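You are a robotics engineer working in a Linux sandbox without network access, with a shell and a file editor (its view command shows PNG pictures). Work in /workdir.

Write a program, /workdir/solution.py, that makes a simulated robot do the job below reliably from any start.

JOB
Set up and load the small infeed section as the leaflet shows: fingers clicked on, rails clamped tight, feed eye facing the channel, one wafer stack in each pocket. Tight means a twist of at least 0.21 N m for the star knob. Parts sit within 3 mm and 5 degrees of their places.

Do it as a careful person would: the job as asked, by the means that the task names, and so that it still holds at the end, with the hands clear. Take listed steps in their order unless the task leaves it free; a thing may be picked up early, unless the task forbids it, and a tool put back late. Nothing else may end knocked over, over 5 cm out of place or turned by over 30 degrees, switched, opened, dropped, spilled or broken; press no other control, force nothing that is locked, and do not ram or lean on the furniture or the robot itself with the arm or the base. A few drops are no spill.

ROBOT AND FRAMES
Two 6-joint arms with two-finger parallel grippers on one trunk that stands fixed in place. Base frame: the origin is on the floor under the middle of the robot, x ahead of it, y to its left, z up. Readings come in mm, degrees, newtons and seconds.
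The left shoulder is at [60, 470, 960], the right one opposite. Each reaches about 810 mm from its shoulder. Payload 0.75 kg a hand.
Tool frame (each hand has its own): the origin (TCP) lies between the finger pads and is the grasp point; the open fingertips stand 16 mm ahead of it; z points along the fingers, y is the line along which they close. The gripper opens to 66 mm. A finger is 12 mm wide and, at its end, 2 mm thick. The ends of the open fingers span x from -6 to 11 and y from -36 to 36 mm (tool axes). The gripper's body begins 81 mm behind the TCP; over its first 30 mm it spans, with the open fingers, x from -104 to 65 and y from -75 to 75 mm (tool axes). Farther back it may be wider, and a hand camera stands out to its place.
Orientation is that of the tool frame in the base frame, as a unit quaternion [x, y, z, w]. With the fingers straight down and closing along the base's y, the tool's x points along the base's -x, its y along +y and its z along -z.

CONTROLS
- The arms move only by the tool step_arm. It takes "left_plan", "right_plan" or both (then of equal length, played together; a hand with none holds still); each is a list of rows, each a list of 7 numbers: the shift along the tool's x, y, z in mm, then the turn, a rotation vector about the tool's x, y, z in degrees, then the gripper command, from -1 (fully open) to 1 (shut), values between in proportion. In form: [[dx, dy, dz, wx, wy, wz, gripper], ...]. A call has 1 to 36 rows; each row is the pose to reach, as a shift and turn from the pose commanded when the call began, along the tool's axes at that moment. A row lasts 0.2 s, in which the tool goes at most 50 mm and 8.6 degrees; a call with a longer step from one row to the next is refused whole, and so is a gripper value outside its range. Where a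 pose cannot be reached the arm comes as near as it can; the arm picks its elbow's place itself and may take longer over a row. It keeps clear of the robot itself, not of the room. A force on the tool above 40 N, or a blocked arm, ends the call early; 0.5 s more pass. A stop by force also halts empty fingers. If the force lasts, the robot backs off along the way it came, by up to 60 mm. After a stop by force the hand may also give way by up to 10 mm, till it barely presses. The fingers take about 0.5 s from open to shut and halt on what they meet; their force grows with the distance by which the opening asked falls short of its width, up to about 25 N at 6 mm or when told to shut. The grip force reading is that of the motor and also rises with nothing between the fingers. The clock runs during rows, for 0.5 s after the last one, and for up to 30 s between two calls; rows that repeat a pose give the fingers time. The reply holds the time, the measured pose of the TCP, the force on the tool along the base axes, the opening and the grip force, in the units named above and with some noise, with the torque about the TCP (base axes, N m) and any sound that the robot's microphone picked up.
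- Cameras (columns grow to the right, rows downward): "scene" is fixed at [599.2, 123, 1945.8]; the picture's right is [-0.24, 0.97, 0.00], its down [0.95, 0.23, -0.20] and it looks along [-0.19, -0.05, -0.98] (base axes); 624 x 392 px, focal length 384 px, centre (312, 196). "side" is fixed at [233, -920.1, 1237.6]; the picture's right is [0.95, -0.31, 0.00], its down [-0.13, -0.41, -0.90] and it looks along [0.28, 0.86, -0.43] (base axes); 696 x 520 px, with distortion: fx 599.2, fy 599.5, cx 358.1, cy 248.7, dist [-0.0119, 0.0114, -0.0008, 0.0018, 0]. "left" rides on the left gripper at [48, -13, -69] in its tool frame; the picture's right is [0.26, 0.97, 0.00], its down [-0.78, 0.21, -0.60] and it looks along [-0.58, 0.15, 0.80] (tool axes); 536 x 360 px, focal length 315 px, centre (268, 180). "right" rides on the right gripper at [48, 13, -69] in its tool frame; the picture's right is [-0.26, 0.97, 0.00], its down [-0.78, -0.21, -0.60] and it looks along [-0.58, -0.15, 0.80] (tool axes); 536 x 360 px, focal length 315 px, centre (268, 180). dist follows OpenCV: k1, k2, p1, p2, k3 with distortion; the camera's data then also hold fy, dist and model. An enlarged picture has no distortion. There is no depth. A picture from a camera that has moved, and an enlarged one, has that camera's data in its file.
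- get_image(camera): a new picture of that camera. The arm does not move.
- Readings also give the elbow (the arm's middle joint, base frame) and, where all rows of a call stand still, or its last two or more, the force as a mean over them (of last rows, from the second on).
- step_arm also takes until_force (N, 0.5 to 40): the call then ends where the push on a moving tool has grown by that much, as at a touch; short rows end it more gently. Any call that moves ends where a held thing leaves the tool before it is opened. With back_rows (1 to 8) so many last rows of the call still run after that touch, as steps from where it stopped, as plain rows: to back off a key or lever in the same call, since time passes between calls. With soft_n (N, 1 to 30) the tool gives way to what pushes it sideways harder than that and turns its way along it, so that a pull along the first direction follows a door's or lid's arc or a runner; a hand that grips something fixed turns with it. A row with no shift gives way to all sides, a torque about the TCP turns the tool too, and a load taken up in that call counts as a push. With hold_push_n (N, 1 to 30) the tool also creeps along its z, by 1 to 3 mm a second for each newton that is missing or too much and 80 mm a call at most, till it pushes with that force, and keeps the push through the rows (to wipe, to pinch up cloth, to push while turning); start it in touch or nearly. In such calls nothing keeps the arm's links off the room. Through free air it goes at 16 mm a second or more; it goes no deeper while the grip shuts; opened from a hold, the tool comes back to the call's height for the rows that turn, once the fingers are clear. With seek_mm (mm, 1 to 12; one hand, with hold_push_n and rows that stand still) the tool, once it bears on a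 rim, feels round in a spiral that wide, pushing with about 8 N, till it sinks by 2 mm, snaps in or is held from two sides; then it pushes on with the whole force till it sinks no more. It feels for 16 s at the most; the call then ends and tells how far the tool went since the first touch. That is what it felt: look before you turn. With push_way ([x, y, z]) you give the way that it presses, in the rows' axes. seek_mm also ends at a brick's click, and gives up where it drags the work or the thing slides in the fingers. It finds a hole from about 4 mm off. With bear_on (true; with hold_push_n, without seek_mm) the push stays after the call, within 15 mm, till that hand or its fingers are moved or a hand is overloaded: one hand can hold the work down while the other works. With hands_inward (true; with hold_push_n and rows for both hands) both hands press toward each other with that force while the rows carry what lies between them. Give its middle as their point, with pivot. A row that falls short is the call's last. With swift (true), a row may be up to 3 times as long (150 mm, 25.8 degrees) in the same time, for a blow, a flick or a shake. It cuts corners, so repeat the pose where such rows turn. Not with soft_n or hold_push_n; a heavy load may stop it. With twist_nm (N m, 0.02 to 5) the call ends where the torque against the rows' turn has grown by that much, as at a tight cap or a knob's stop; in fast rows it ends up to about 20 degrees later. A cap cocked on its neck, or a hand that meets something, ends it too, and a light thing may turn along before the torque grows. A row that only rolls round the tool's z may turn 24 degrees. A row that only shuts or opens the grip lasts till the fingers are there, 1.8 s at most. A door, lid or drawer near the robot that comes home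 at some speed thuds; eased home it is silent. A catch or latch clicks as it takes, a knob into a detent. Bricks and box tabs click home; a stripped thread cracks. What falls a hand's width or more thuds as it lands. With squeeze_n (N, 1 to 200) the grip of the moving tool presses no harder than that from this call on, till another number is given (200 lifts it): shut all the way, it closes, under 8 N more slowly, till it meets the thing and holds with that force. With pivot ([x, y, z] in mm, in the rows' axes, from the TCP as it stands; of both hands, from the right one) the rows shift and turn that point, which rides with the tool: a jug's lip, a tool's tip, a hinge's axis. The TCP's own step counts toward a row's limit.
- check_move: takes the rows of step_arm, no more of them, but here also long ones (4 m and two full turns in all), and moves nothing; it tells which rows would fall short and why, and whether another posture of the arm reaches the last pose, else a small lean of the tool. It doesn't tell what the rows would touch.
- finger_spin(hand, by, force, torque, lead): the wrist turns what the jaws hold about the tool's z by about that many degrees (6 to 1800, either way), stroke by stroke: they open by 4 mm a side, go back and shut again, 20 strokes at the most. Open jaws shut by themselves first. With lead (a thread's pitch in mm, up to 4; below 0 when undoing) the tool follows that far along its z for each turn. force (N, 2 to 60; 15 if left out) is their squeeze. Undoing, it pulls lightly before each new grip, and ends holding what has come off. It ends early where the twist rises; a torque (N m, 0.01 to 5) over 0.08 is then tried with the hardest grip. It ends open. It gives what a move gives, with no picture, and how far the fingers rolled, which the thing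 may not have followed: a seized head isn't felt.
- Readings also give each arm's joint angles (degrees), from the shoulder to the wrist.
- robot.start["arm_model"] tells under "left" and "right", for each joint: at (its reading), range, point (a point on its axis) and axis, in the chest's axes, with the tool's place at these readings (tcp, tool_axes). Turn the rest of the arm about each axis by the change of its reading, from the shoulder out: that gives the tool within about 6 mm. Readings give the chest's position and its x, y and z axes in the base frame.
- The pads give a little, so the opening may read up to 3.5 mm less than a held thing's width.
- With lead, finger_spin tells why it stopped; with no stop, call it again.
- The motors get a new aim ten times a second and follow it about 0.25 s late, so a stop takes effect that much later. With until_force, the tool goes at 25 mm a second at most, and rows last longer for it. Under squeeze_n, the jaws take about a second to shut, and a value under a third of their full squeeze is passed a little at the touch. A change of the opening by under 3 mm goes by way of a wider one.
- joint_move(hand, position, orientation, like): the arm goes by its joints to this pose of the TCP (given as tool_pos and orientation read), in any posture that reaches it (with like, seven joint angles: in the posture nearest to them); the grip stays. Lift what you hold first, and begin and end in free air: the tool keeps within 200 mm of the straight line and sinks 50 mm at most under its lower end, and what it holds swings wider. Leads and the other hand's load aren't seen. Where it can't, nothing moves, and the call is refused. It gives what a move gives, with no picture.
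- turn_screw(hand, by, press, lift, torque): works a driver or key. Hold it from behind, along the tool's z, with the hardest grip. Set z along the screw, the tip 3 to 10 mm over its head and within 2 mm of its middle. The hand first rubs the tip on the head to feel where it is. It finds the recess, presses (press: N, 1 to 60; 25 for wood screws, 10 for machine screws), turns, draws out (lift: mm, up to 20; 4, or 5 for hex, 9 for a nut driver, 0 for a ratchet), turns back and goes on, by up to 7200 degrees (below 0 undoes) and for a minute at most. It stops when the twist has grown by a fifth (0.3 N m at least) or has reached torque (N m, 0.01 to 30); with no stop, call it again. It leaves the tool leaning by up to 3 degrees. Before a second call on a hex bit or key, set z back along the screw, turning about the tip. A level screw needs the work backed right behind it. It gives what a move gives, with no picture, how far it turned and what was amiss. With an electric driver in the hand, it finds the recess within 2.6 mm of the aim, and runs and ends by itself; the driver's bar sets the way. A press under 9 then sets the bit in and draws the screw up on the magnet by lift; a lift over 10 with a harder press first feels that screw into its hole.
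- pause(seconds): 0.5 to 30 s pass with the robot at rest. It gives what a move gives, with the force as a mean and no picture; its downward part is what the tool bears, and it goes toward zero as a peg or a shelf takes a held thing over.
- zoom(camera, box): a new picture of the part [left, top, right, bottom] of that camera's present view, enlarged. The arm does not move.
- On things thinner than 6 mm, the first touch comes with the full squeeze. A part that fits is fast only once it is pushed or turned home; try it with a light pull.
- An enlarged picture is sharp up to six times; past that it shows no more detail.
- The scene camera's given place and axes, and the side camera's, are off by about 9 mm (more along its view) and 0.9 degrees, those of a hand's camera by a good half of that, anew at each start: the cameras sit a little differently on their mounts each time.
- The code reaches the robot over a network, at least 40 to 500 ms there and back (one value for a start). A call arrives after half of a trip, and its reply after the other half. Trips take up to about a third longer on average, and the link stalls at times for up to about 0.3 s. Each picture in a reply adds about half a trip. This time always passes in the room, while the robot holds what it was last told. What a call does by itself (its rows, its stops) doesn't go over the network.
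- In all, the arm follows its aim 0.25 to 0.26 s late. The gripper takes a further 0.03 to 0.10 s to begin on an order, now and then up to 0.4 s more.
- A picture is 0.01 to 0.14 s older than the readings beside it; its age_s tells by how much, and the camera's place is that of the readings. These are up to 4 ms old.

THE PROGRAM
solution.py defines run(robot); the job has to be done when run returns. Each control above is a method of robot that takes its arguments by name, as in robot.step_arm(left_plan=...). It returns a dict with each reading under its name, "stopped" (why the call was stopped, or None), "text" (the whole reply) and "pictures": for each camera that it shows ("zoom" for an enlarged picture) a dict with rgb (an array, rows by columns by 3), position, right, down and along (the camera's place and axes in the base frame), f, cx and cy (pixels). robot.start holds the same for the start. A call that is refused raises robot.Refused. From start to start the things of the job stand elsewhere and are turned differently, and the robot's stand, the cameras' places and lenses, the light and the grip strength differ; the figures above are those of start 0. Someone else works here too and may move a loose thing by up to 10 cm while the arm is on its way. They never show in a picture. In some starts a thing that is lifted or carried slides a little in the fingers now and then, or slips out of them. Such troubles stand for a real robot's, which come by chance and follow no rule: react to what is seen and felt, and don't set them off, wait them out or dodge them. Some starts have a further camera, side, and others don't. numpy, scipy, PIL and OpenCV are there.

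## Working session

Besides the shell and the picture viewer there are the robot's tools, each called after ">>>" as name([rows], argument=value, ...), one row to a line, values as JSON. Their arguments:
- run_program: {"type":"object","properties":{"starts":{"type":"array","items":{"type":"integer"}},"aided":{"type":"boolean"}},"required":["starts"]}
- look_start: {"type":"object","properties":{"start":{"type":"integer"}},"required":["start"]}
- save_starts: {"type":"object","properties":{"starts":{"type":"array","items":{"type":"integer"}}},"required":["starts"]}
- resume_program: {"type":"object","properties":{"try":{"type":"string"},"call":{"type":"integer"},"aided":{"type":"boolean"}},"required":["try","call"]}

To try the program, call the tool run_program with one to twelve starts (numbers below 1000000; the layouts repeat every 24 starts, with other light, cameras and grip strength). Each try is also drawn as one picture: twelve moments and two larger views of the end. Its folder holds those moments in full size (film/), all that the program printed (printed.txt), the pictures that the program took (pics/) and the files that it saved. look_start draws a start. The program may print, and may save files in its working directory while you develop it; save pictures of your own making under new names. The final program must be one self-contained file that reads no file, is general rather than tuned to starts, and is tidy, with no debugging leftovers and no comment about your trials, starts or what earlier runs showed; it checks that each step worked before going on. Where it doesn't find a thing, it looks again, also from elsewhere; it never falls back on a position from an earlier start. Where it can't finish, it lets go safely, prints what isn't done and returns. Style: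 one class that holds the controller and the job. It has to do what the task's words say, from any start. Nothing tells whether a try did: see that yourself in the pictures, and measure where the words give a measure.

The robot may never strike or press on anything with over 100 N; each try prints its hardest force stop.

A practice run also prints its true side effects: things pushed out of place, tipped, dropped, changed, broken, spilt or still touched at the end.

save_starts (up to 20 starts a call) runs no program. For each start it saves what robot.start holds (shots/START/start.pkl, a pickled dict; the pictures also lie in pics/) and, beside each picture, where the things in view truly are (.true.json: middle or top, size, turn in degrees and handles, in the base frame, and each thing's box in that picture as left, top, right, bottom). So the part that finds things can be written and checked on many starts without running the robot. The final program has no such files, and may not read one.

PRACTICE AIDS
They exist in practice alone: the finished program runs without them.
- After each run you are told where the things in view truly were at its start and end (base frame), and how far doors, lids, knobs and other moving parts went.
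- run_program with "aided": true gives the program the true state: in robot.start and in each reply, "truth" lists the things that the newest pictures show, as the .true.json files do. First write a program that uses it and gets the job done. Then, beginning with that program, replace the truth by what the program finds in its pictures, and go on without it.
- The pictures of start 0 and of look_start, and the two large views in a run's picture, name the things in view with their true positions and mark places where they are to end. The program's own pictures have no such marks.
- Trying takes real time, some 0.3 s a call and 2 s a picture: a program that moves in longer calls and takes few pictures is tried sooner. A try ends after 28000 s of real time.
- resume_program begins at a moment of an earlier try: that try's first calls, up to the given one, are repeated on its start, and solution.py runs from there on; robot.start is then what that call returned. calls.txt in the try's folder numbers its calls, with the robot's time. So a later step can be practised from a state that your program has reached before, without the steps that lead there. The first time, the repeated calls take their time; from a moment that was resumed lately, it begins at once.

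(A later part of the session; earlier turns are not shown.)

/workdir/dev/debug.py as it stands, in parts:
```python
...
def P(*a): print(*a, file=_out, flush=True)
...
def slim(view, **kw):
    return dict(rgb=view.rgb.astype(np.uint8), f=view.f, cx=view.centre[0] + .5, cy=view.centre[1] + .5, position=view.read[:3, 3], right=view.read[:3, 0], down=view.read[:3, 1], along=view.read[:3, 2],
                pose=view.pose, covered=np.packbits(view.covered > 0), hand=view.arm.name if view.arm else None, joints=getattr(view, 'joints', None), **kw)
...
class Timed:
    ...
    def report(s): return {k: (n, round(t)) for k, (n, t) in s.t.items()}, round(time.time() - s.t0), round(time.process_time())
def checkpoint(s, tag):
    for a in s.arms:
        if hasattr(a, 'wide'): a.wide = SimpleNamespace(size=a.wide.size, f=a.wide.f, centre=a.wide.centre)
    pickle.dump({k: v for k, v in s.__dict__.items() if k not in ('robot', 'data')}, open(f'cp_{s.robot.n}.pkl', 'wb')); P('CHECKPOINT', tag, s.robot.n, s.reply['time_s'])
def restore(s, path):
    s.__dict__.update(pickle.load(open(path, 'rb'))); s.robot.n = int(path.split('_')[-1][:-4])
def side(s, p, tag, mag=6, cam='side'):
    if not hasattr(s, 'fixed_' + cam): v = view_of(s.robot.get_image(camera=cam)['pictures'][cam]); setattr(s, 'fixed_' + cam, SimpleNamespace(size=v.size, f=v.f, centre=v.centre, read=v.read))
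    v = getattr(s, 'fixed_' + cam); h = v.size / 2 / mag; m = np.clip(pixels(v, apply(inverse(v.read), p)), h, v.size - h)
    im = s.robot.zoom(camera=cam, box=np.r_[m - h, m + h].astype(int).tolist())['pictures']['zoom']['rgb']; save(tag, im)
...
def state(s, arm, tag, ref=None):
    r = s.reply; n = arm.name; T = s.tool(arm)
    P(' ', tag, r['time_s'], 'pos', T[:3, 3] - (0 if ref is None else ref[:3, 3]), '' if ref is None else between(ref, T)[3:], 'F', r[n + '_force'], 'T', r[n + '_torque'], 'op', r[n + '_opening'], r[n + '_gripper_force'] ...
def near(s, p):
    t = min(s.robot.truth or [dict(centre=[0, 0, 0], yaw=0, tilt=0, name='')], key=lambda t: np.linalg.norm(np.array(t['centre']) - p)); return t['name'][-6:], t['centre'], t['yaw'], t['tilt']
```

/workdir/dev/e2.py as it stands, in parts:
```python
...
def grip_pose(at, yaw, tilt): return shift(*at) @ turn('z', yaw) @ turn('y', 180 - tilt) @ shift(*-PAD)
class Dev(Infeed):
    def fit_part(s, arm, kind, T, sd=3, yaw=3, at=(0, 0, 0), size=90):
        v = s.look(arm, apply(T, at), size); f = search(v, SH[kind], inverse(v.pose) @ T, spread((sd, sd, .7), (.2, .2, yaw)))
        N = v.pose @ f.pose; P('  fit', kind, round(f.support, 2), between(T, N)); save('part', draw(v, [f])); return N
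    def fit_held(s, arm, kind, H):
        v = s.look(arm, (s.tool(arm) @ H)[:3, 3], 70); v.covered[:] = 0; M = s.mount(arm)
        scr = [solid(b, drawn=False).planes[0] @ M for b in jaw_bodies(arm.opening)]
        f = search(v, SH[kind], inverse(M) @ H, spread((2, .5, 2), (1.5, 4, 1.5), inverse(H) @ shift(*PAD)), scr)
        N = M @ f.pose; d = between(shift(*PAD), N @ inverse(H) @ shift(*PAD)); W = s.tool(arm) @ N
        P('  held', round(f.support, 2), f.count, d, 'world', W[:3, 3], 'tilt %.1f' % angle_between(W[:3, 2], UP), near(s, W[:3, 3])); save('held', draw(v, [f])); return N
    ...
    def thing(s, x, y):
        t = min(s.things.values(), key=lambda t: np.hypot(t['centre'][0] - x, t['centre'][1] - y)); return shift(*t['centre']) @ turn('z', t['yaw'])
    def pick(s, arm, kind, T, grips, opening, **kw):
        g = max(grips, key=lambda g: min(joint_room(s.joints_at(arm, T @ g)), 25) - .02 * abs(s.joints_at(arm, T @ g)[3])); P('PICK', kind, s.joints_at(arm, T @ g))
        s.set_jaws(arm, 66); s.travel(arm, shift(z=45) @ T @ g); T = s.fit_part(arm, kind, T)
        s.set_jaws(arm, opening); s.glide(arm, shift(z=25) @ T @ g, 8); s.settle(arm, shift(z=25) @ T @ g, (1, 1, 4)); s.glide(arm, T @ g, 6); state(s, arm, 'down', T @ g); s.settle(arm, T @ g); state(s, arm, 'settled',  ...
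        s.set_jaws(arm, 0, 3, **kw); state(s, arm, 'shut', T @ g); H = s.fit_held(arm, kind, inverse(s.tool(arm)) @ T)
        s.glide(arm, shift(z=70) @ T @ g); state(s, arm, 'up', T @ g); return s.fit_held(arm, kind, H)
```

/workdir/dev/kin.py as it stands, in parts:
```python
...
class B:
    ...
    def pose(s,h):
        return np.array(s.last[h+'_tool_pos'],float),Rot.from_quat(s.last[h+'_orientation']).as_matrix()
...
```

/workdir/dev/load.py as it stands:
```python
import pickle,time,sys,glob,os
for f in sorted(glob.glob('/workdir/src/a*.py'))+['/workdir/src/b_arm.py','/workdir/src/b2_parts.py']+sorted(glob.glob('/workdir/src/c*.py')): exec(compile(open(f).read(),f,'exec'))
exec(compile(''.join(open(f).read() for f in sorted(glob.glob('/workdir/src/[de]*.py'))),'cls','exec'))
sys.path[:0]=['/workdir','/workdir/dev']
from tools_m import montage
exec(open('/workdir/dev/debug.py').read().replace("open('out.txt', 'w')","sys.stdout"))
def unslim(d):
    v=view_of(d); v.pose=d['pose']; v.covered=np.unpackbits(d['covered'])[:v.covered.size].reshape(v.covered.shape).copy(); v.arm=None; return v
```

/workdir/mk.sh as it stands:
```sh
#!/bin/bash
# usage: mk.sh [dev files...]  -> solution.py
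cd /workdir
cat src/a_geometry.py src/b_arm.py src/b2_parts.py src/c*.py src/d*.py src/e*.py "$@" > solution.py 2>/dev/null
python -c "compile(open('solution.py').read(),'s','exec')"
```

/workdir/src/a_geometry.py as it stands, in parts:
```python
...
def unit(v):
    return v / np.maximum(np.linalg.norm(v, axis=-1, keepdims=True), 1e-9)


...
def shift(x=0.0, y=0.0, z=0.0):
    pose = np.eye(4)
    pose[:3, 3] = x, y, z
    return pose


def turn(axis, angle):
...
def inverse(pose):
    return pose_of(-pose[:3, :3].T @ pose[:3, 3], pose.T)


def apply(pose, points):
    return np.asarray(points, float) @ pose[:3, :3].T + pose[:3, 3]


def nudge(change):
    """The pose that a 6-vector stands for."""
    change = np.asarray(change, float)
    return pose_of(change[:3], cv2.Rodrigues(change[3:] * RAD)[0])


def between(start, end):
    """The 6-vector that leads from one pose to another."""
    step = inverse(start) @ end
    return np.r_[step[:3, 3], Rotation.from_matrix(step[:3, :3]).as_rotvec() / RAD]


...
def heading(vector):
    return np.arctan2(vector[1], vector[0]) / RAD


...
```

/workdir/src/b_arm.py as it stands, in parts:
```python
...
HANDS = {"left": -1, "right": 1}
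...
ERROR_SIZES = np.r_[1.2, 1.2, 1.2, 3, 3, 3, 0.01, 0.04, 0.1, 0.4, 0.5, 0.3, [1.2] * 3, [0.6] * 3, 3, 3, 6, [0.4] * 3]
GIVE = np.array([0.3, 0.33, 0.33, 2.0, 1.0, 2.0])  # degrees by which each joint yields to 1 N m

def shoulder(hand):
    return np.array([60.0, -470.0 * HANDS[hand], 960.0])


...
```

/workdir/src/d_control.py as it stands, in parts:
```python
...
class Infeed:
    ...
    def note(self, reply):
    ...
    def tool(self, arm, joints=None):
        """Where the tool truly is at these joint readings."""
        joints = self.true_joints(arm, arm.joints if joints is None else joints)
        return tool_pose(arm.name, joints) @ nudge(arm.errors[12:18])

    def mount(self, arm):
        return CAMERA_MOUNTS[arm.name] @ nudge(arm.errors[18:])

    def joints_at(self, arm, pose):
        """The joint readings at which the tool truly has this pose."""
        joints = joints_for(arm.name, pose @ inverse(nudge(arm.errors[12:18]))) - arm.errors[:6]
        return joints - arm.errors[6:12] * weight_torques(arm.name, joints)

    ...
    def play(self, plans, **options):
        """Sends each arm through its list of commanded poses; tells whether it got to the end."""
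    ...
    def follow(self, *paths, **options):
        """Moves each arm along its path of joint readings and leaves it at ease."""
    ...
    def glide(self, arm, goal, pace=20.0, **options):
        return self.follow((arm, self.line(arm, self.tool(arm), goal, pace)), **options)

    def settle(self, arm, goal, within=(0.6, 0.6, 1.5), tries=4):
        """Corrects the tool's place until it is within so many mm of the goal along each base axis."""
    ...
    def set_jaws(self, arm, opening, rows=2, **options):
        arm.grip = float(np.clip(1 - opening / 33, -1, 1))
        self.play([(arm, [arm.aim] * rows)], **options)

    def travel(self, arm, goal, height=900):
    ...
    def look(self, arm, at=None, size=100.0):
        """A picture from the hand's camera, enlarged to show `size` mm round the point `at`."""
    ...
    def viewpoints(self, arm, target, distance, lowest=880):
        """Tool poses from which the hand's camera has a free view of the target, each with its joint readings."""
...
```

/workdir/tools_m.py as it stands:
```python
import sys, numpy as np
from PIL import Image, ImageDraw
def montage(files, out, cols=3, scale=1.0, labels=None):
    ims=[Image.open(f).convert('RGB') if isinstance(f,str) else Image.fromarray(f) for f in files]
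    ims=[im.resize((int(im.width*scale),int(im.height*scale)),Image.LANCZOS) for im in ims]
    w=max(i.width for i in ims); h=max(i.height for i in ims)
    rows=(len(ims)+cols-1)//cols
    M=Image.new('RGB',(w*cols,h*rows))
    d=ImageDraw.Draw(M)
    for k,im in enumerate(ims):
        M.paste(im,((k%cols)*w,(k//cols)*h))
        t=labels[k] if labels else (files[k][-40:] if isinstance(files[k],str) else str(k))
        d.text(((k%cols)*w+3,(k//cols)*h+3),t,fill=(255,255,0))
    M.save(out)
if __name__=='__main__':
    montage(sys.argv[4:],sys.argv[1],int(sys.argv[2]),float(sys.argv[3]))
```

```bash
cd /workdir; cut -c1-260 $(ls -d runs/* | tail -1)/out.txt
```

```text
[503.55 -70.8  740.57  -0.02   0.     0.05]
CHECKPOINT cal 47 148.9
PICK finger [26.99 38.26 87.9  -2.11 53.72 -4.1 ]
  fit finger 0.85 [-1.52  0.93  0.27 -0.01 -0.04  0.35]
  down 161.8 pos [-1.3   0.77 -0.64] [ 0.04  0.23 -0.09] F [-3.1, 1.6, -2.3] T [-0.04, -0.1, -0.02] op 26.0 0.0  
  settled 163.3 pos [-0.09 -0.08 -0.15] [ 0.04 -0.09  0.23] F [-1.4, 0.9, -2.7] T [-0.2, -0.26, 0.03] op 26.0 0.0  
  shut 164.7 pos [-0.23  0.03  0.02] [ 0.04 -0.04  0.23] F [-0.1, 0.4, 1.2] T [-0.19, -0.27, 0.02] op 8.8 32.8  
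  held 0.9 335 [ 0.32 -0.11 -0.59 -0.21 -0.51 -0.46] world [480.39 261.41 764.64] tilt 0.6 ('finger', [482.0, 262.0, 765.0], 62.0, 0)
  up 167.6 pos [-1.34  0.56 70.58] [-0.02  0.06  0.12] F [-1.4, -0.4, -1.1] T [0.25, 0.24, -0.03] op 8.8 33.2  
  held 0.9 335 [-0.07  0.03  0.07 -0.01  0.05 -0.05] world [479.33 261.67 835.74] tilt 0.5 ('finger', [481.0, 263.0, 835.0], 62.0, 0)
  held 0.89 335 [ 0.16 -0.04 -0.28  0.07  0.09 -0.02] world [502.94 162.82 820.02] tilt 0.2 ('finger', [505.0, 164.0, 820.0], 89.0, 1)
  bedfit 0.8565573770491803 [-0.38 -0.05 -0.54  0.    0.01 -0.03]
  hover 175.6 pos [-0.16  0.53 17.45] [-0.09  0.12  0.07] F [-2.5, 1.9, -2.5] T [-0.1, -0.22, 0.01] op 8.8 33.2  
  settled 178.5 pos [ 0.16 -0.07 18.22] [0.09 0.01 0.04] F [7.6, -4.8, -1.2] T [0.13, 0.01, 0.0] op 8.8 33.1  
  in 181.0 pos [-0.55 -0.08  3.51] [-0.05  0.18 -0.02] F [-7.4, 5.7, -4.1] T [-0.12, -0.34, -0.04] op 8.8 32.3  
  held 0.77 336 [-0.07  0.04  0.06 -0.13  0.01 -0.12] world [502.67 163.37 798.8 ] tilt 0.3 ('finger', [505.0, 164.0, 798.0], 89.0, 1)
  press 0 182.6 pos [-0.3   0.05  0.85] [-0.03 -0.18  0.07] F [5.6, -4.3, 9.8] T [0.24, 0.39, 0.16] op 8.8 32.9  ['heard: snap']
  press 3 183.7 pos [-0.26  0.02  0.87] [-0.06 -0.12  0.07] F [-11.9, 6.4, 6.9] T [-0.12, -0.31, 0.06] op 8.8 32.8  
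  press 6 184.7 pos [-0.14  0.09  0.77] [0.16 0.04 0.06] F [-2.0, 0.3, 12.9] T [0.22, -0.09, 0.06] op 8.8 32.9  
  press 9 185.8 pos [-0.13  0.02  0.79] [ 0.06 -0.01  0.14] F [-4.1, 2.0, 16.0] T [-0.02, 0.01, 0.03] op 8.8 33.0  
  press 12 186.8 pos [-0.18 -0.07  0.67] [-0.09 -0.08  0.18] F [-10.8, 8.8, 18.4] T [-0.39, -0.3, 0.04] op 8.8 33.5  
  press 16 187.9 pos [-0.07  0.08  0.63] [ 0.21  0.12 -0.11] F [5.3, -3.5, 26.9] T [0.28, 0.16, 0.02] op 8.8 33.0  
  press 20 188.9 pos [0.01 0.01 0.42] [ 0.24  0.07 -0.11] F [12.8, -8.6, 34.3] T [0.12, 0.53, 0.03] op 8.8 33.1  
  held 0.78 335 [-0.1   0.06  0.   -0.54 -0.3  -0.23] world [503.53 163.18 795.3 ] tilt 0.3 ('finger', [505.0, 164.0, 795.0], 89.0, 0)
  relax 191.2 pos [-0.45 -0.01  0.9 ] [ 0.24  0.09 -0.09] F [-6.6, 4.1, -3.7] T [-0.13, -0.26, -0.01] op 8.8 33.0  
  pull 2 192.2 pos [-0.01 -0.46  4.56] [ 0.23  0.11 -0.07] F [-4.2, 3.4, -7.7] T [-0.1, -0.24, -0.05] op 8.8 33.0  ['heard: pop']
  pull 4 193.3 pos [ 0.53 -1.65  9.23] [ 0.42  0.18 -0.12] F [-4.2, 1.3, -7.7] T [-0.09, -0.21, 0.02] op 8.8 33.5  
  open 195.6 pos [ 0.73 -1.54  9.71] [ 0.34  0.14 -0.08] F [1.0, -1.0, -2.7] T [-0.06, 0.05, 0.06] op 25.7 0.0  
  fit finger 0.73 [-0.18 -0.06  0.21  0.02  0.   -1.13]
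('finger', [505.0, 164.0, 797.0], 89.0, 0)
PICK finger [  3.16  33.22 100.64  10.65  27.5  -30.32]
  fit finger 0.85 [ 0.5  -1.79  0.04  0.02  0.03  0.12]
  down 213.9 pos [-0.28 -0.41  0.7 ] [ 0.04 -0.03  0.06] F [-0.3, 0.4, -0.5] T [0.06, 0.15, -0.03] op 25.7 0.0  
  settled 213.9 pos [-0.28 -0.41  0.7 ] [ 0.04 -0.03  0.06] F [-0.3, 0.4, -0.5] T [0.06, 0.15, -0.03] op 25.7 0.0  
  shut 215.4 pos [-0.75 -0.04  0.8 ] [0.02 0.2  0.13] F [-6.5, 0.4, 0.3] T [-0.02, -0.32, 0.01] op 8.8 33.1  
  held 0.92 364 [ 0.92 -0.31 -1.4   0.05 -0.75 -0.43] world [550.09 429.3  765.02] tilt 0.8 ('finger', [552.0, 429.0, 765.0], -110.0, 1)
  up 218.2 pos [ 0.66  1.17 69.91] [-0.08  0.02 -0.02] F [6.2, 0.9, -1.0] T [-0.05, 0.31, -0.01] op 8.8 32.6  
  held 0.91 363 [ 0.17 -0.06 -0.31 -0.11 -0.15  0.08] world [550.83 430.52 834.34] tilt 1.1 ('finger', [554.0, 431.0, 834.0], -110.0, 0)
  held 0.89 363 [ 0.05  0.03 -0.03 -0.14  0.37 -0.05] world [503.15  84.58 819.03] tilt 0.5 ('finger', [506.0, 86.0, 819.0], -91.0, 1)
  bedfit 0.6989795918367347 [-0.1   0.   -0.12 -0.    0.01  0.01]
  hover 228.3 pos [-0.14  1.46 16.91] [-0.46  0.04  0.11] F [-6.2, 6.2, -2.9] T [-0.23, -0.18, -0.1] op 8.8 32.7  
  settled 231.2 pos [ 0.22  0.32 19.39] [-0.06 -0.11  0.14] F [-0.8, 0.5, -2.1] T [-0.03, 0.05, 0.03] op 8.8 32.5  
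  in 233.9 pos [ 0.35 -0.66  5.75] [-0.05 -0.03  0.15] F [1.2, -2.7, -0.1] T [-0.05, 0.05, -0.01] op 8.8 33.2  
  held 0.77 363 [ 0.22 -0.04 -0.33 -0.18 -0.3  -0.29] world [503.23  84.51 801.12] tilt 0.3 ('finger', [506.0, 86.0, 801.0], -91.0, 1)
  seek 237.4 pos [-0.14 -0.44  0.67] [ 0.1  -0.25 -0.03] F [-3.9, 3.3, -0.4] T [-0.24, -0.35, -0.13] op 8.8 32.8 stopped in row 3 (left hand): it sank and bears again, or is held from two sides; the commanded pose is now the measured one ['the left tool went s
  held 0.72 364 [-0.42  0.07  0.31 -0.6  -0.98 -0.44] world [503.78  84.9  795.27] tilt 1.2 ('finger', [505.0, 86.0, 795.0], -91.0, 1)
  pause 239.9 pos [-0.2  -0.4   0.62] [ 0.07 -0.22 -0.04] F [-3.6, 3.5, 0.3] T [-0.11, -0.3, -0.09] op 8.8 32.8  
  jm 240.7 pos [-0.24 -0.37  0.74] [ 0.03 -0.2   0.06] F [-5.9, 7.3, -3.4] T [-0.28, -0.42, -0.16] op 8.8 32.7  
  pull 2 241.8 pos [ 0.04 -0.65  3.35] [ 0.15 -0.34  0.  ] F [-1.1, -0.1, -7.9] T [-0.17, -0.14, -0.12] op 8.8 33.0  ['heard: pop']
  pull 4 242.8 pos [ 0.03 -0.96  4.95] [ 0.2  -0.32  0.5 ] F [-1.7, 0.3, -9.3] T [-0.13, -0.16, -0.09] op 8.8 32.8  
  open 244.9 pos [-0.04 -0.99  5.22] [ 0.2  -0.32  0.5 ] F [1.8, -1.7, -1.0] T [-0.06, 0.02, -0.04] op 25.7 0.2  
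  fit finger 0.75 [-0.05  0.65  0.23 -0.02  0.   -0.04]
('finger', [505.0, 86.0, 797.0], -90.0, 0)
PICK finger [  13.74   28.94  125.25 -112.69   29.03  142.53]
  fit finger 0.77 [ 0.48  1.33 -0.08 -0.01  0.02 -0.63]
  down 264.9 pos [-0.53  0.4  -0.92] [-0.19  0.12  0.16] F [1.6, -1.5, -2.9] T [0.08, -0.05, 0.1] op 25.7 0.0  
  settled 267.8 pos [-0.41  0.28 -0.42] [-0.11  0.13 -0.09] F [-1.9, 1.1, -0.8] T [-0.2, 0.17, -0.19] op 25.7 0.0  
  shut 269.3 pos [ 0.19 -0.19 -0.19] [0.06 0.02 0.36] F [1.8, -1.4, 0.6] T [0.0, -0.01, 0.06] op 8.8 33.1  
  held 0.78 358 [-0.75 -0.6  -1.21 -1.42  0.92  0.78] world [505.39 463.17 765.49] tilt 1.8 ('finger', [507.0, 464.0, 765.0], 117.0, 1)
  up 272.1 pos [-0.27 -0.42 69.27] [ 0.06  0.2  -0.02] F [0.3, 0.2, -2.2] T [-0.19, 0.05, -0.19] op 8.8 32.9  
  held 0.88 357 [-0.04 -0.07 -0.03 -0.05 -0.18  0.11] world [504.79 462.97 834.79] tilt 1.7 ('finger', [507.0, 464.0, 834.0], 117.0, 0)
  held 0.84 359 [ 0.53  0.06 -0.05 -0.05 -2.19  0.03] world [502.39   6.86 819.47] tilt 1.9 ('finger', [504.0, 8.0, 819.0], 89.0, 1)
  bedfit 0.7941176470588235 [ 0.07  0.11 -0.06 -0.09 -0.02  0.04]
  hover 282.9 pos [ 0.16 -0.05 17.19] [-0.15 -0.06  0.13] F [2.5, -2.5, -2.2] T [-0.26, 0.08, -0.18] op 8.8 32.9  
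  settled 282.9 pos [ 0.16 -0.05 17.19] [-0.15 -0.06  0.13] F [2.5, -2.5, -2.2] T [-0.26, 0.08, -0.18] op 8.8 32.9  
  in 285.4 pos [0.03 0.39 4.44] [-0.09 -0.01 -0.06] F [-6.8, 10.5, -1.3] T [-0.17, -0.12, -0.17] op 8.8 32.5  
  held 0.66 358 [ 0.36 -0.02 -0.52  0.03  0.59 -0.33] world [502.66   7.62 799.5 ] tilt 0.7 ('finger', [505.0, 9.0, 799.0], 89.0, 2)
  press 0 287.0 pos [ 0.68 -0.49  1.42] [ 0.21 -0.2   0.06] F [-3.0, 2.8, 5.7] T [0.31, 0.2, 0.25] op 8.8 33.4  
  press 3 288.1 pos [ 0.26 -0.17  0.42] [ 0.01 -0.04  0.14] F [-4.0, 8.2, 7.6] T [-0.13, -0.34, -0.23] op 8.8 32.8  ['heard: snap']
  press 6 289.1 pos [ 0.13 -0.14  0.42] [ 0.02 -0.03  0.26] F [8.2, -12.2, 10.5] T [0.26, -0.42, 0.14] op 8.8 32.7  
  press 9 290.2 pos [ 0.14 -0.13  0.32] [ 0.   -0.09  0.25] F [10.1, -12.8, 16.4] T [0.18, -0.11, 0.13] op 8.8 33.3  
  press 12 291.3 pos [ 0.15 -0.18  0.25] [0.17 0.17 0.29] F [7.6, -6.6, 20.0] T [0.28, -0.52, 0.13] op 8.8 32.5  
  press 16 292.3 pos [ 0.16 -0.19  0.25] [ 0.17  0.17 -0.01] F [12.3, -14.3, 25.0] T [-0.07, -0.15, -0.13] op 8.8 33.6  
  press 20 293.4 pos [ 0.23 -0.17  0.16] [0.24 0.18 0.  ] F [15.8, -21.2, 30.4] T [0.22, -0.29, 0.08] op 8.8 32.5  
  held 0.6 357 [-1.98 -0.03 -0.11 -0.82 -4.67  0.2 ] world [505.61   7.34 796.61] tilt 4.4 ('finger', [505.0, 8.0, 795.0], 89.0, 1)
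  relax 295.4 pos [ 0.23 -0.14  1.74] [ 0.17  0.1  -0.06] F [-8.0, 13.0, 0.5] T [-0.2, 0.0, -0.2] op 8.8 32.8  ['heard: pop']
  pull 2 296.4 pos [ 0.2  -0.71  3.3 ] [0.27 0.08 0.07] F [6.0, -9.9, -9.7] T [0.11, 0.05, -0.01] op 8.8 32.9  
  pull 4 297.5 pos [ 0.47 -0.87  5.21] [ 0.31 -0.02  0.47] F [8.9, -16.9, -11.2] T [0.19, 0.3, 0.15] op 8.8 33.5  
  open 299.8 pos [-0.04 -0.77  5.24] [0.25 0.07 0.61] F [5.7, -8.8, -2.4] T [0.24, -0.05, 0.2] op 25.7 0.1  
  fit finger 0.75 [ 0.23 -2.64  0.16  0.01 -0.03 -0.59]
('finger', [505.0, 8.0, 797.0], 89.0, 0)
({'joint_move': (3, 3), 'step_arm': (102, 262), 'get_image': (21, 16), 'zoom': (24, 19), 'pause': (1, 2)}, 318, 15)
```

```bash
cd /workdir && grep "  seek" runs/013_start6/out.txt | cut -c200-; sed -i 's/GIVE = np.array(\[0.3, 0.33, 0.33, 2.0, 1.0, 2.0\])/GIVE = np.array([0.3, 0.27, 0.22, 2.0, 0.8, 2.0])/' src/b_arm.py
cat > dev/r.py <<'E'
def run(robot):
    s = Dev(Timed(robot))
    try:
        restore(s, '/workdir/runs/013_start6/cp_47.pkl')
        for (x, y), sx, tilt in (((371, -101), 46.5, 45), ((271, -31), -46.5, 10)):
            T = s.thing(x, y); T = T if T[1, 0] > 0 else T @ turn('z', 180); Hs = []
            for arm in s.arms:
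                sg = -HANDS[arm.name]; g = grip_pose((sg * 232, 0, 3.5), 90 + 90 * sg, tilt); P(s.joints_at(arm, T @ g))
                s.set_jaws(arm, 66); s.travel(arm, shift(z=60) @ T @ g); T = s.fit_part(arm, 'rail', T, 2, .5, (sg * 200, 0, 0), 150)
                s.set_jaws(arm, 50); s.glide(arm, shift(z=20) @ T @ g, 8); s.glide(arm, T @ g, 6); s.settle(arm, T @ g); state(s, arm, 'settled', T @ g)
            for arm in s.arms: arm.grip = 1.0
            s.play([(arm, [arm.aim] * 3) for arm in s.arms])
            Hs = [s.fit_held(arm, 'rail', inverse(s.tool(arm)) @ T) for arm in s.arms]
            def carry(A, B, pace, tag):
                mv = between(A, B); n = int(np.linalg.norm(mv[:3]) / pace) + 1
                Ts = [A @ nudge(mv * k / n) for k in np.r_[np.arange(1, n), n - .35, n]]
                s.follow(*[(arm, [s.joints_at(arm, X @ inverse(H)) for X in Ts]) for arm, H in zip(s.arms, Hs)])
                for arm, H in zip(s.arms, Hs): state(s, arm, tag, B @ inverse(H)); P('      dq', arm.joints - s.joints_at(arm, B @ inverse(H)))
                return B
            goal = s.bed @ shift(sx, 0, 54) @ turn('z', 90)
            A = carry(T, shift(z=100) @ T, 10, 'up'); Hs = [s.fit_held(arm, 'rail', H) for arm, H in zip(s.arms, Hs)]
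            A = carry(A, shift(z=55) @ goal, 15, 'over'); Hs = [s.fit_held(arm, 'rail', H) for arm, H in zip(s.arms, Hs)]
            A = carry(A, shift(z=35) @ goal, 4, 'hover')
            for k in range(3):
                for arm, H in zip(s.arms, Hs): arm.sag = arm.sag + .5 * (arm.joints - s.joints_at(arm, A @ inverse(H)))
                A = carry(A, A, 4, 'settle')
            A = carry(A, shift(z=20) @ goal, 3, 'in'); side(s, apply(goal, [-156, 0, 20]), 'in', 4); P(near(s, goal[:3, 3]))
            if all(s.tool(arm)[2, 3] < (A @ inverse(H))[2, 3] + 4 for arm, H in zip(s.arms, Hs)): A = carry(A, shift(z=-1) @ goal, 4, 'down')
            else: checkpoint(s, 'stuck'); break
            for arm in s.arms: arm.grip = 1 - 50 / 33; arm.sag[:] = 0
            s.play([(arm, [arm.aim] * 3) for arm in s.arms])
            A = carry(A, shift(z=70) @ goal, 15, 'off'); side(s, apply(goal, [-156, 0, 20]), 'in', 4); P(near(s, goal[:3, 3]))
        checkpoint(s, 'rails')
    except Exception: P(traceback.format_exc())
    P(s.robot.report())
E
./mk.sh dev/debug.py dev/e2.py dev/r.py; sed -n 45,49p runs/013_start6/calls.txt
```

```text
commanded pose is now the measured one ['the left tool went since the first touch: [-0.4, 0.4, -1.0]', 'heard: snap', 'stopped in row 3 (left hand): it sank and bears again, or is held from two sides; the commanded pose is now the measured one']
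45 140.9 s step_arm
46 141.1 s get_image
47 148.9 s step_arm
48 149.9 s step_arm
49 155.4 s step_arm
```

>>> resume_program(try="013_start6", call=47, aided=true)

```text
start 6: the program ran to its end; ended at 275 s after 69 calls; force stops 0; side effects: none; picture: runs/014_start6/film.png
truly, at the start (base frame, mm): short guide rail middle [271.0, -31.0, 749.0], turned -92.0 degrees; short guide rail middle [371.0, -101.0, 749.0], turned -90.0 degrees; small wafer stack middle [319.0, -418.0, 764.0], turned -24.0 degrees; small wafer stack middle [291.0, -550.0, 764.0], turned -59.0 degrees; small wafer stack middle [720.0, -446.0, 764.0], turned 161.0 degrees; small wafer stack middle [378.0, -538.0, 764.0], turned 98.0 degrees; small wafer stack middle [480.0, -536.0, 764.0], turned 73.0 degrees; small wafer stack middle [477.0, -426.0, 764.0], turned -174.0 degrees; pusher finger middle [267.0, 434.0, 764.0], turned 110.0 degrees; pusher finger middle [482.0, 262.0, 764.0], turned 62.0 degrees; pusher finger middle [416.0, 357.0, 764.0], turned -121.0 degrees; pusher finger middle [371.0, 268.0, 764.0], turned -161.0 degrees; pusher finger middle [553.0, 429.0, 764.0], turned -110.0 degrees; pusher finger middle [507.0, 464.0, 764.0], turned 118.0 degrees; pusher finger middle [352.0, 377.0, 764.0], turned -162.0 degrees; star knob middle [644.0, 153.0, 753.0], turned -56.0 degrees
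truly, at the end (base frame, mm): short guide rail middle [459.0, -71.0, 795.0], turned -90.0 degrees; short guide rail middle [552.0, -70.0, 795.0], turned -90.0 degrees; small wafer stack middle [319.0, -418.0, 764.0], turned -24.0 degrees; small wafer stack middle [291.0, -550.0, 764.0], turned -59.0 degrees; small wafer stack middle [720.0, -446.0, 764.0], turned 161.0 degrees; small wafer stack middle [378.0, -538.0, 764.0], turned 98.0 degrees; small wafer stack middle [480.0, -536.0, 764.0], turned 73.0 degrees; small wafer stack middle [477.0, -426.0, 764.0], turned -174.0 degrees; pusher finger middle [267.0, 434.0, 764.0], turned 110.0 degrees; pusher finger middle [482.0, 262.0, 764.0], turned 62.0 degrees; pusher finger middle [416.0, 357.0, 764.0], turned -121.0 degrees; pusher finger middle [371.0, 268.0, 764.0], turned -161.0 degrees; pusher finger middle [553.0, 429.0, 764.0], turned -110.0 degrees; pusher finger middle [507.0, 464.0, 764.0], turned 118.0 degrees; pusher finger middle [352.0, 377.0, 764.0], turned -162.0 degrees; star knob middle [644.0, 153.0, 753.0], turned -56.0 degrees
```

```bash
cd /workdir; cut -c1-200 $(ls -d runs/* | tail -1)/out.txt
```

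```text
[  32.83   36.32  115.42   86.79   36.42 -139.73]
  fit rail 0.76 [-1.96  0.32 -0.44  0.02  0.04  0.07]
  settled 165.2 pos [ 0.1   0.37 -0.11] [-0.14 -0.03 -0.33] F [2.5, -0.7, -4.0] T [-0.21, 0.17, -0.14] op 49.9 0.1  
[  -2.61   31.49  128.61   71.38   48.17 -153.02]
  fit rail 0.82 [ 1.57  1.52  0.61  0.    0.02 -0.14]
  settled 180.2 pos [0.1  0.22 0.19] [-0.07 -0.15 -0.06] F [5.9, 0.7, -3.1] T [0.21, 0.06, 0.16] op 49.9 0.0  
  held 0.93 206 [-0.93  0.81  1.35 -0.16  0.11  0.01] world [ 370.75 -102.68  748.24] tilt 0.1 ('e rail', [371.0, -101.0, 749.0], -90.0, 0)
  held 0.95 213 [-0.4  -0.62  0.67 -0.05 -0.06 -0.09] world [ 369.59 -100.8   749.35] tilt 0.3 ('e rail', [371.0, -101.0, 749.0], -90.0, 0)
  up 186.3 pos [-1.85 -0.88 -2.09] [ 0.53 -0.04 -0.55] F [3.2, -3.4, -4.2] T [-0.18, 0.11, -0.06] op 39.8 33.0  
      dq [ 0.1   0.37 -0.04  0.16  0.32  0.3 ]
  up 186.3 pos [-1.94  1.13 -1.65] [-0.59  0.03  0.63] F [1.2, 1.9, -3.7] T [0.1, 0.21, 0.07] op 39.8 32.7  
      dq [ 0.23  0.28  0.03 -0.21  0.13  0.69]
  held 0.92 208 [-0.11  0.15  0.05  0.13  0.13 -0.16] world [ 367.71 -102.27  846.72] tilt 1.1 ('e rail', [368.0, -100.0, 847.0], -90.0, 1)
  held 0.92 213 [-0.09 -0.15  0.07 -0.17 -0.12  0.13] world [ 366.93 -100.27  847.97] tilt 1.3 ('e rail', [368.0, -100.0, 847.0], -90.0, 1)
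  over 191.5 pos [-1.75 -0.56 -1.66] [ 0.22  0.2  -0.23] F [-11.7, 1.4, -4.7] T [0.16, -0.52, 0.5] op 39.8 33.1  
      dq [ 0.14  0.    0.25 -0.12 -0.06  0.22]
  over 191.5 pos [-1.28  1.48 -1.98] [-0.34 -0.02  0.21] F [10.5, 0.4, -2.6] T [0.22, 0.46, 0.47] op 39.8 32.9  
      dq [0.17 0.2  0.07 0.02 0.04 0.13]
  held 0.88 207 [-0.27  0.01  0.32 -0.18 -0.09  0.09] world [548.82 -71.72 847.3 ] tilt 0.2 ('e rail', [550.0, -70.0, 848.0], -90.0, 0)
  held 0.94 215 [ 0.17  0.01 -0.23  0.    0.02 -0.03] world [548.3  -69.4  847.94] tilt 0.5 ('e rail', [550.0, -70.0, 848.0], -90.0, 0)
  hover 195.3 pos [-1.76 -1.19 -2.75] [ 0.23 -0.05 -0.19] F [0.7, -2.0, -3.6] T [-0.28, -0.14, 0.2] op 39.8 33.3  
      dq [ 0.14  0.2   0.24  0.26 -0.12 -0.15]
  hover 195.3 pos [-1.74  1.4  -2.28] [-0.35  0.01  0.29] F [-1.1, 2.2, -3.8] T [-0.18, 0.1, -0.09] op 39.8 33.2  
      dq [ 0.17  0.18  0.17  0.01 -0.01  0.16]
  settle 197.0 pos [-0.51 -1.01 -0.79] [ 0.18  0.09 -0.08] F [1.7, -1.5, -3.8] T [-0.26, -0.09, 0.16] op 39.8 33.1  
      dq [ 0.13  0.15 -0.17 -0.13  0.08  0.25]
  settle 197.0 pos [-0.33  1.21  0.2 ] [-0.28 -0.04  0.24] F [2.5, 1.9, -2.2] T [-0.19, 0.12, -0.22] op 39.8 32.6  
      dq [ 0.13  0.1  -0.23 -0.1   0.27  0.46]
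  settle 198.6 pos [-0.58 -0.92 -1.  ] [0.13 0.05 0.  ] F [-6.7, -0.8, -3.8] T [0.13, -0.59, 0.64] op 39.8 33.1  
      dq [ 0.11  0.13 -0.06 -0.04 -0.    0.05]
  settle 198.6 pos [-0.66  1.34 -0.88] [-0.13 -0.07  0.12] F [-0.7, 3.1, -3.3] T [-0.19, 0.07, -0.23] op 39.8 33.0  
      dq [ 0.14  0.09  0.06  0.11 -0.03  0.06]
  settle 200.3 pos [-0.91 -1.03 -0.99] [0.07 0.03 0.01] F [8.0, -3.8, -3.8] T [0.05, 0.07, 0.02] op 39.8 33.0  
      dq [ 0.14  0.04  0.12  0.05 -0.13 -0.05]
  settle 200.3 pos [-0.78  1.22 -0.59] [-0.2  -0.04  0.14] F [4.2, 1.8, -3.4] T [0.2, 0.3, 0.05] op 39.8 33.3  
      dq [0.13 0.07 0.02 0.02 0.05 0.16]
  in 202.8 pos [-0.43 -1.17  0.42] [-0.05 -0.08  0.07] F [6.2, -3.6, -3.3] T [0.11, -0.03, -0.01] op 39.8 32.9  
      dq [ 0.12 -0.07  0.1   0.14 -0.13 -0.08]
  in 202.8 pos [-0.41  1.33  0.89] [-0.06  0.03 -0.05] F [-9.0, 3.2, -3.5] T [0.08, -0.27, -0.37] op 39.8 33.4  
      dq [ 0.17 -0.13  0.04 -0.04 -0.01  0.15]
('e rail', [551.0, -70.0, 815.0], -90.0, 0)
  down 205.9 pos [ 0.33 -0.94  1.37] [-0.24 -0.03  0.21] F [0.7, -3.0, -3.3] T [0.3, -0.47, 0.48] op 39.8 33.2  
      dq [ 0.11 -0.18  0.08  0.07 -0.24 -0.1 ]
  down 205.9 pos [0.61 1.21 1.27] [-0.06 -0.07 -0.17] F [8.0, 1.5, -1.3] T [0.05, 0.44, 0.41] op 39.8 33.1  
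      dq [ 0.12  0.   -0.27 -0.02  0.17  0.11]
  off 209.8 pos [-0.99 -0.06  0.53] [0.05 0.07 0.2 ] F [-3.1, 1.0, -1.6] T [0.12, -0.08, 0.03] op 49.9 0.0  
      dq [ 0.05 -0.2   0.23 -0.06 -0.02 -0.16]
  off 209.8 pos [ 0.48 -0.49  0.07] [0.17 0.01 0.11] F [1.1, 1.3, -2.2] T [-0.04, -0.16, -0.18] op 49.9 0.2  
      dq [-0.05 -0.03  0.04  0.04 -0.14  0.05]
('e rail', [552.0, -70.0, 795.0], -90.0, 0)
[ 47.85  22.4  126.51  14.33  24.83 -61.84]
  fit rail 0.86 [-1.28  1.61  0.12 -0.02 -0.01  0.5 ]
  settled 225.6 pos [-0.09 -0.47 -0.18] [-0.05 -0.14  0.23] F [-0.5, 1.6, -2.3] T [-0.18, -0.27, 0.06] op 49.9 0.1  
[ 39.69  15.98 139.62  25.12  18.4  -69.66]
  fit rail 0.9 [ 0.07 -0.14 -0.29 -0.01  0.02  0.04]
  settled 246.2 pos [ 0.52 -0.27  0.14] [0.05 0.11 0.23] F [0.3, 0.5, -2.1] T [0.05, -0.07, -0.02] op 49.9 0.1  
  held 1.0 80 [ 0.    0.3  -0.08  0.02  0.13  0.07] world [269.7  -32.19 748.52] tilt 0.1 ('e rail', [271.0, -31.0, 749.0], -92.0, 0)
  held 1.0 80 [-0.05 -0.64  0.   -0.08  0.37  0.1 ] world [269.99 -32.44 747.45] tilt 0.4 ('e rail', [271.0, -31.0, 749.0], -92.0, 0)
  up 252.2 pos [-1.3  -0.53 -1.52] [ 0.25 -0.02 -0.01] F [3.5, -3.6, -3.2] T [-0.14, 0.09, 0.05] op 39.8 32.8  
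      dq [ 0.11  0.21  0.09  0.3  -0.13 -0.13]
  up 252.2 pos [-0.32  0.18 -1.15] [-0.17  0.2   0.05] F [1.7, 2.8, -4.1] T [-0.39, 0.17, 0.03] op 39.8 33.3  
      dq [ 0.1   0.29 -0.08 -0.08  0.03  0.18]
  held 0.95 81 [-0.02  0.02 -0.1  -0.01  0.2   0.  ] world [268.31 -32.62 847.2 ] tilt 0.3 ('e rail', [270.0, -31.0, 848.0], -91.0, 0)
  held 1.0 81 [ 0.02 -0.11  0.14 -0.04  0.12 -0.04] world [268.94 -32.42 846.28] tilt 0.4 ('e rail', [270.0, -31.0, 848.0], -91.0, 0)
  over 257.2 pos [-2.11 -0.17 -1.89] [ 0.34  0.34 -0.03] F [-4.2, 2.7, -3.3] T [-0.35, -0.11, 0.05] op 39.8 32.7  
      dq [ 0.19  0.14  0.1  -0.13  0.2   0.25]
  over 257.2 pos [-1.18  0.18 -1.28] [-0.42  0.02 -0.02] F [-6.3, -1.2, -4.3] T [0.36, -0.26, -0.12] op 39.8 33.1  
      dq [ 0.02  0.18 -0.01  0.11  0.24 -0.09]
  held 0.99 80 [-0.11  0.16 -0.62 -0.05 -0.02  0.01] world [455.1  -70.99 847.33] tilt 0.4 ('e rail', [457.0, -70.0, 848.0], -90.0, 0)
  held 1.0 82 [-0.05  0.03 -0.27  0.04  0.26  0.02] world [455.55 -70.65 847.66] tilt 0.5 ('e rail', [457.0, -70.0, 848.0], -90.0, 0)
  hover 260.7 pos [-2.45  0.05 -2.13] [0.3  0.14 0.01] F [-0.6, 0.2, -2.6] T [0.21, -0.12, 0.05] op 39.8 33.0  
      dq [ 0.14  0.03  0.39  0.06 -0.1   0.03]
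  hover 260.7 pos [-1.8   0.81 -1.71] [-0.37 -0.01  0.05] F [-2.0, -0.9, -4.7] T [0.13, -0.02, -0.06] op 39.8 33.6  
      dq [0.12 0.15 0.14 0.14 0.05 0.04]
  settle 262.4 pos [-0.3   0.37 -0.15] [ 0.07  0.09 -0.01] F [-6.9, 4.4, -3.8] T [-0.22, 0.09, 0.05] op 39.8 33.4  
      dq [-0.   -0.01  0.04 -0.05  0.07  0.03]
  settle 262.4 pos [-0.05  0.83 -0.46] [-0.06 -0.01  0.07] F [1.3, 1.2, -3.5] T [0.21, -0.11, -0.08] op 39.8 32.6  
      dq [ 0.09  0.11 -0.08  0.03  0.01  0.14]
  settle 264.1 pos [-0.11 -0.75  0.24] [-0.01 -0.17  0.01] F [-0.1, -0.5, -3.1] T [-0.13, 0.26, -0.01] op 39.8 33.1  
      dq [ 0.03 -0.01 -0.    0.16 -0.08 -0.07]
  settle 264.1 pos [ 0.2  -0.19 -0.37] [-0.02  0.13  0.02] F [1.6, 2.1, -1.4] T [0.16, 0.14, -0.07] op 39.8 32.7  
      dq [ 0.02  0.08 -0.07 -0.16  0.03  0.14]
  settle 265.7 pos [-0.23 -0.33  0.13] [-0.01  0.02  0.14] F [-7.0, 4.0, -5.2] T [-0.43, -0.63, 0.11] op 39.8 33.0  
      dq [ 0.05 -0.01 -0.01 -0.03  0.01 -0.07]
  settle 265.7 pos [-0.24  0.18 -0.81] [-0.02 -0.15  0.04] F [0.2, 0.2, -4.4] T [0.27, 0.03, -0.02] op 39.8 33.0  
      dq [-0.04  0.06  0.12  0.22 -0.17 -0.16]
  in 268.4 pos [-0.11 -0.61 -0.3 ] [-0.   -0.03  0.16] F [3.4, -1.5, -2.9] T [-0.1, 0.28, -0.03] op 39.8 33.0  
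      dq [ 0.06  0.06 -0.05  0.03 -0.04 -0.12]
  in 268.4 pos [-0.74  0.21 -0.36] [ 0.03 -0.07  0.1 ] F [-0.9, 0.5, -4.4] T [0.29, -0.16, -0.12] op 39.8 32.6  
      dq [ 0.03 -0.07  0.22  0.12 -0.19  0.02]
('e rail', [458.0, -70.0, 814.0], -90.0, 0)
  down 271.2 pos [ 1.15 -1.02  2.01] [-0.04 -0.1   0.13] F [7.7, -5.0, 2.5] T [0.16, 0.54, 0.0] op 39.8 32.7  
      dq [-0.   -0.   -0.44  0.03  0.35 -0.09]
  down 271.2 pos [ 0.18 -0.61  1.42] [ 0.03 -0.26  0.13] F [4.9, 0.7, -1.2] T [0.24, 0.19, -0.01] op 39.8 32.6  
      dq [-0.2  -0.21  0.07  0.33  0.1  -0.26]
  off 275.1 pos [-0.45  0.74  0.56] [-0.07  0.1   0.14] F [2.7, -1.9, 0.6] T [0.23, 0.21, -0.07] op 49.9 0.0  
      dq [ 0.01 -0.2   0.21 -0.14 -0.03 -0.07]
  off 275.1 pos [-0.7   0.51 -0.41] [-0.1   0.03 -0.04] F [-0.9, 0.1, -3.0] T [0.01, -0.29, -0.06] op 49.9 0.1  
      dq [ 0.09  0.01  0.07 -0.    0.    0.04]
('e rail', [459.0, -71.0, 795.0], -90.0, 0)
CHECKPOINT rails 116 275.1
({'step_arm': (48, 147), 'zoom': (20, 21), 'get_image': (1, 1)}, 175, 6)
```

```bash
cd /workdir; cp dev/r.py dev/r_rails.py; python - <<'E'
exec(open('dev/load.py').read())
D=pickle.load(open('runs/012_start6/data.pkl','rb'))
W=[d for d in D['data'] if d['kind']=='wide']; d=W[5]; v=unslim(d)
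uv=np.array([(585-428)/.8,(1045-864)/.8]); r=v.pose[:3,:3]@np.r_[(uv-v.centre)/v.f,1]; print(v.pose[:3,3]+r*(755-v.pose[2,3])/r[2])
E
cat > dev/r.py <<'E'
def run(robot):
    s = Dev(Timed(robot)); data = []
    try:
        restore(s, '/workdir/runs/014_start6/cp_116.pkl'); arm = s.arms[0]
        T = s.thing(644, 153)
        for kind, t in (('eye', np.array([EYE])), ('knob', T[:3, 3])):
            V = s.viewpoints(arm, t, 170, 815) + s.viewpoints(arm, t, 220, 815)
            way = np.array([unit((p @ s.mount(arm))[:3, 3] - t) for p, q in V]); ch = [np.argmin(way[:, 2])]
            for k in range(5 if kind == 'eye' else 3): ch.append(np.argmin((way @ way[ch].T).max(1)))
            for k in sorted(ch, key=lambda k: V[k][1][5]): s.travel(arm, V[k][0], 860); data.append(slim(s.look(arm, t, 70), kind=kind))
        pickle.dump(data, open('data.pkl', 'wb'))
        out = heading(T[:3, 3] - shoulder('left')) - heading(T[:, 0])
        H = s.pick(arm, 'knob', T, [grip_pose((0, 0, 8), out, 25)], 44)
        goal = s.bed @ shift(-46.5, 156, 63 + 13.5); goal = goal @ turn('z', heading(goal[:3, 3] - shoulder('left')) - out)
        s.travel(arm, shift(z=25) @ goal @ inverse(H)); H = s.fit_held(arm, 'knob', H)
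        Tg = goal @ inverse(H); s.glide(arm, shift(z=15) @ Tg, 4); s.settle(arm, shift(z=15) @ Tg, (.5, .5, 3)); state(s, arm, 'settled', Tg)
        s.H, s.goal = H, goal; checkpoint(s, 'knob hover')
        for z in (9, 7, 5, 3):
            s.glide(arm, shift(z=z) @ Tg, 3); state(s, arm, 'in %d' % z, Tg)
        s.fit_held(arm, 'knob', H); side(s, goal[:3, 3], 'side'); checkpoint(s, 'knob on')
        s.set_jaws(arm, 44); state(s, arm, 'open', Tg); s.note(s.robot.pause(seconds=1)); side(s, goal[:3, 3], 'side'); P(near(s, goal[:3, 3])); checkpoint(s, 'knob free')
    except Exception: P(traceback.format_exc())
    P(s.robot.report())
E
```

```text
[273.25 346.72 755.  ]
```

```bash
cd /workdir && sed -i 's/\[EYE\]/[273.,347,755]/' dev/r.py && ./mk.sh dev/debug.py dev/e2.py dev/r.py; tail -2 runs/014_start6/calls.txt
```

```text
115 275.1 s step_arm
116 275.2 s zoom
```

>>> resume_program(try="014_start6", call=116, aided=true)

```text
start 6: the program ran to its end; ended at 387 s after 48 calls; force stops 0; side effects: none; picture: runs/015_start6/film.png
truly, at the start (base frame, mm): short guide rail middle [271.0, -31.0, 749.0], turned -92.0 degrees; short guide rail middle [371.0, -101.0, 749.0], turned -90.0 degrees; small wafer stack middle [319.0, -418.0, 764.0], turned -24.0 degrees; small wafer stack middle [291.0, -550.0, 764.0], turned -59.0 degrees; small wafer stack middle [720.0, -446.0, 764.0], turned 161.0 degrees; small wafer stack middle [378.0, -538.0, 764.0], turned 98.0 degrees; small wafer stack middle [480.0, -536.0, 764.0], turned 73.0 degrees; small wafer stack middle [477.0, -426.0, 764.0], turned -174.0 degrees; pusher finger middle [267.0, 434.0, 764.0], turned 110.0 degrees; pusher finger middle [482.0, 262.0, 764.0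], turned 62.0 degrees; pusher finger middle [416.0, 357.0, 764.0], turned -121.0 degrees; pusher finger middle [371.0, 268.0, 764.0], turned -161.0 degrees; pusher finger middle [553.0, 429.0, 764.0], turned -110.0 degrees; pusher finger middle [507.0, 464.0, 764.0], turned 118.0 degrees; pusher finger middle [352.0, 377.0, 764.0], turned -162.0 degrees; star knob middle [644.0, 153.0, 753.0], turned -56.0 degrees
truly, at the end (base frame, mm): short guide rail middle [459.0, -71.0, 795.0], turned -90.0 degrees; short guide rail middle [551.0, -69.0, 795.0], turned -90.0 degrees; small wafer stack middle [319.0, -418.0, 764.0], turned -24.0 degrees; small wafer stack middle [291.0, -550.0, 764.0], turned -59.0 degrees; small wafer stack middle [720.0, -446.0, 764.0], turned 161.0 degrees; small wafer stack middle [378.0, -538.0, 764.0], turned 98.0 degrees; small wafer stack middle [480.0, -536.0, 764.0], turned 73.0 degrees; small wafer stack middle [477.0, -426.0, 764.0], turned -174.0 degrees; pusher finger middle [267.0, 434.0, 764.0], turned 110.0 degrees; pusher finger middle [482.0, 262.0, 764.0], turned 62.0 degrees; pusher finger middle [416.0, 357.0, 764.0], turned -121.0 degrees; pusher finger middle [371.0, 268.0, 764.0], turned -161.0 degrees; pusher finger middle [553.0, 429.0, 764.0], turned -110.0 degrees; pusher finger middle [507.0, 464.0, 764.0], turned 118.0 degrees; pusher finger middle [352.0, 377.0, 764.0], turned -162.0 degrees; star knob middle [459.0, 85.0, 825.0], turned -71.0 degrees
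```

```bash
cd /workdir; cut -c1-250 $(ls -d runs/* | tail -1)/out.txt; python - <<'E'
exec(open('dev/load.py').read())
d=sorted(glob.glob('runs/*'))[-1]
D=pickle.load(open(d+'/data.pkl','rb'))
montage([x['rgb'] for x in D]+[cv2.resize(cv2.imread(f)[...,::-1],(536,360)) for f in sorted(glob.glob(d+'/v*.jpg'))[-6:]],'tmp/m1.png',4,.7)
E
```

```text
PICK knob [29.25 63.18 44.55 -2.04 47.14 -2.39]
  fit knob 0.53 [-1.28 -1.37 -0.24  0.01  0.02  0.16]
  down 360.4 pos [-0.31  0.77  0.07] [-0.08  0.26  0.18] F [-13.5, 7.4, -0.3] T [-0.08, -0.25, -0.03] op 43.7 0.0  
  settled 361.8 pos [-0.21  0.3   0.3 ] [0.   0.11 0.12] F [-11.0, 6.4, -1.3] T [-0.15, -0.23, 0.0] op 43.7 0.0  
  shut 363.3 pos [0.12 0.28 0.69] [-0.01  0.06  0.11] F [0.7, -0.5, 1.4] T [0.17, 0.19, 0.02] op 29.1 33.3  
  held 0.52 207 [-1.09  0.08  0.34 -0.09  1.6   0.03] world [643.05 152.84 753.01] tilt 1.6 ('r knob', [645.0, 153.0, 754.0], -56.0, 0)
  up 366.0 pos [-0.29 -0.25 70.89] [0.17 0.08 0.11] F [8.5, -5.3, -1.2] T [0.23, 0.25, 0.04] op 29.1 32.9  
  held 0.57 206 [-0.17 -0.01  0.37 -0.11 -0.03 -0.05] world [643.17 152.2  822.68] tilt 1.6 ('r knob', [645.0, 153.0, 824.0], -56.0, 0)
  held 0.57 205 [ 0.23  0.08 -0.01 -0.13 -0.86  0.66] world [455.86  85.8  841.33] tilt 0.7 ('r knob', [457.0, 87.0, 843.0], -71.0, 2)
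  settled 376.4 pos [ 0.25  0.21 14.87] [-0.05  0.03  0.15] F [-0.6, 0.4, -2.4] T [-0.2, -0.15, 0.0] op 29.1 33.3  
CHECKPOINT knob hover 155 376.4
  in 9 378.3 pos [ 0.21 -0.36  7.94] [-0.08  0.14  0.08] F [0.6, -0.6, -2.5] T [0.0, -0.01, -0.03] op 29.1 33.1  
  in 7 380.0 pos [-0.09 -0.7   7.03] [-0.07 -0.17  0.23] F [3.2, -4.2, -0.4] T [0.15, 0.11, -0.01] op 29.1 33.3  
  in 5 381.6 pos [ 0.15 -0.68  6.94] [-0.03 -0.23  0.2 ] F [-3.7, 4.0, -1.6] T [-0.2, -0.22, 0.02] op 29.1 32.6  
  in 3 383.5 pos [ 0.54 -0.87  6.75] [-0.13 -0.37 -0.19] F [-2.7, 3.9, 2.3] T [-0.09, -0.12, -0.01] op 29.1 32.4  
  held 0.58 207 [ 0.61  0.35 -1.15 -0.37 -0.04 -0.17] world [457.13  85.02 824.56] tilt 0.4 ('r knob', [459.0, 85.0, 825.0], -71.0, 0)
CHECKPOINT knob on 161 383.5
  open 385.3 pos [ 0.55 -1.    6.85] [-0.12 -0.39 -0.19] F [-1.9, 1.9, -0.4] T [-0.1, -0.01, 0.02] op 44.2 0.0  
('r knob', [459.0, 85.0, 825.0], -71.0, 0)
CHECKPOINT knob free 164 386.9
({'step_arm': (29, 108), 'zoom': (17, 16), 'joint_move': (1, 1), 'pause': (1, 2)}, 129, 3)
```

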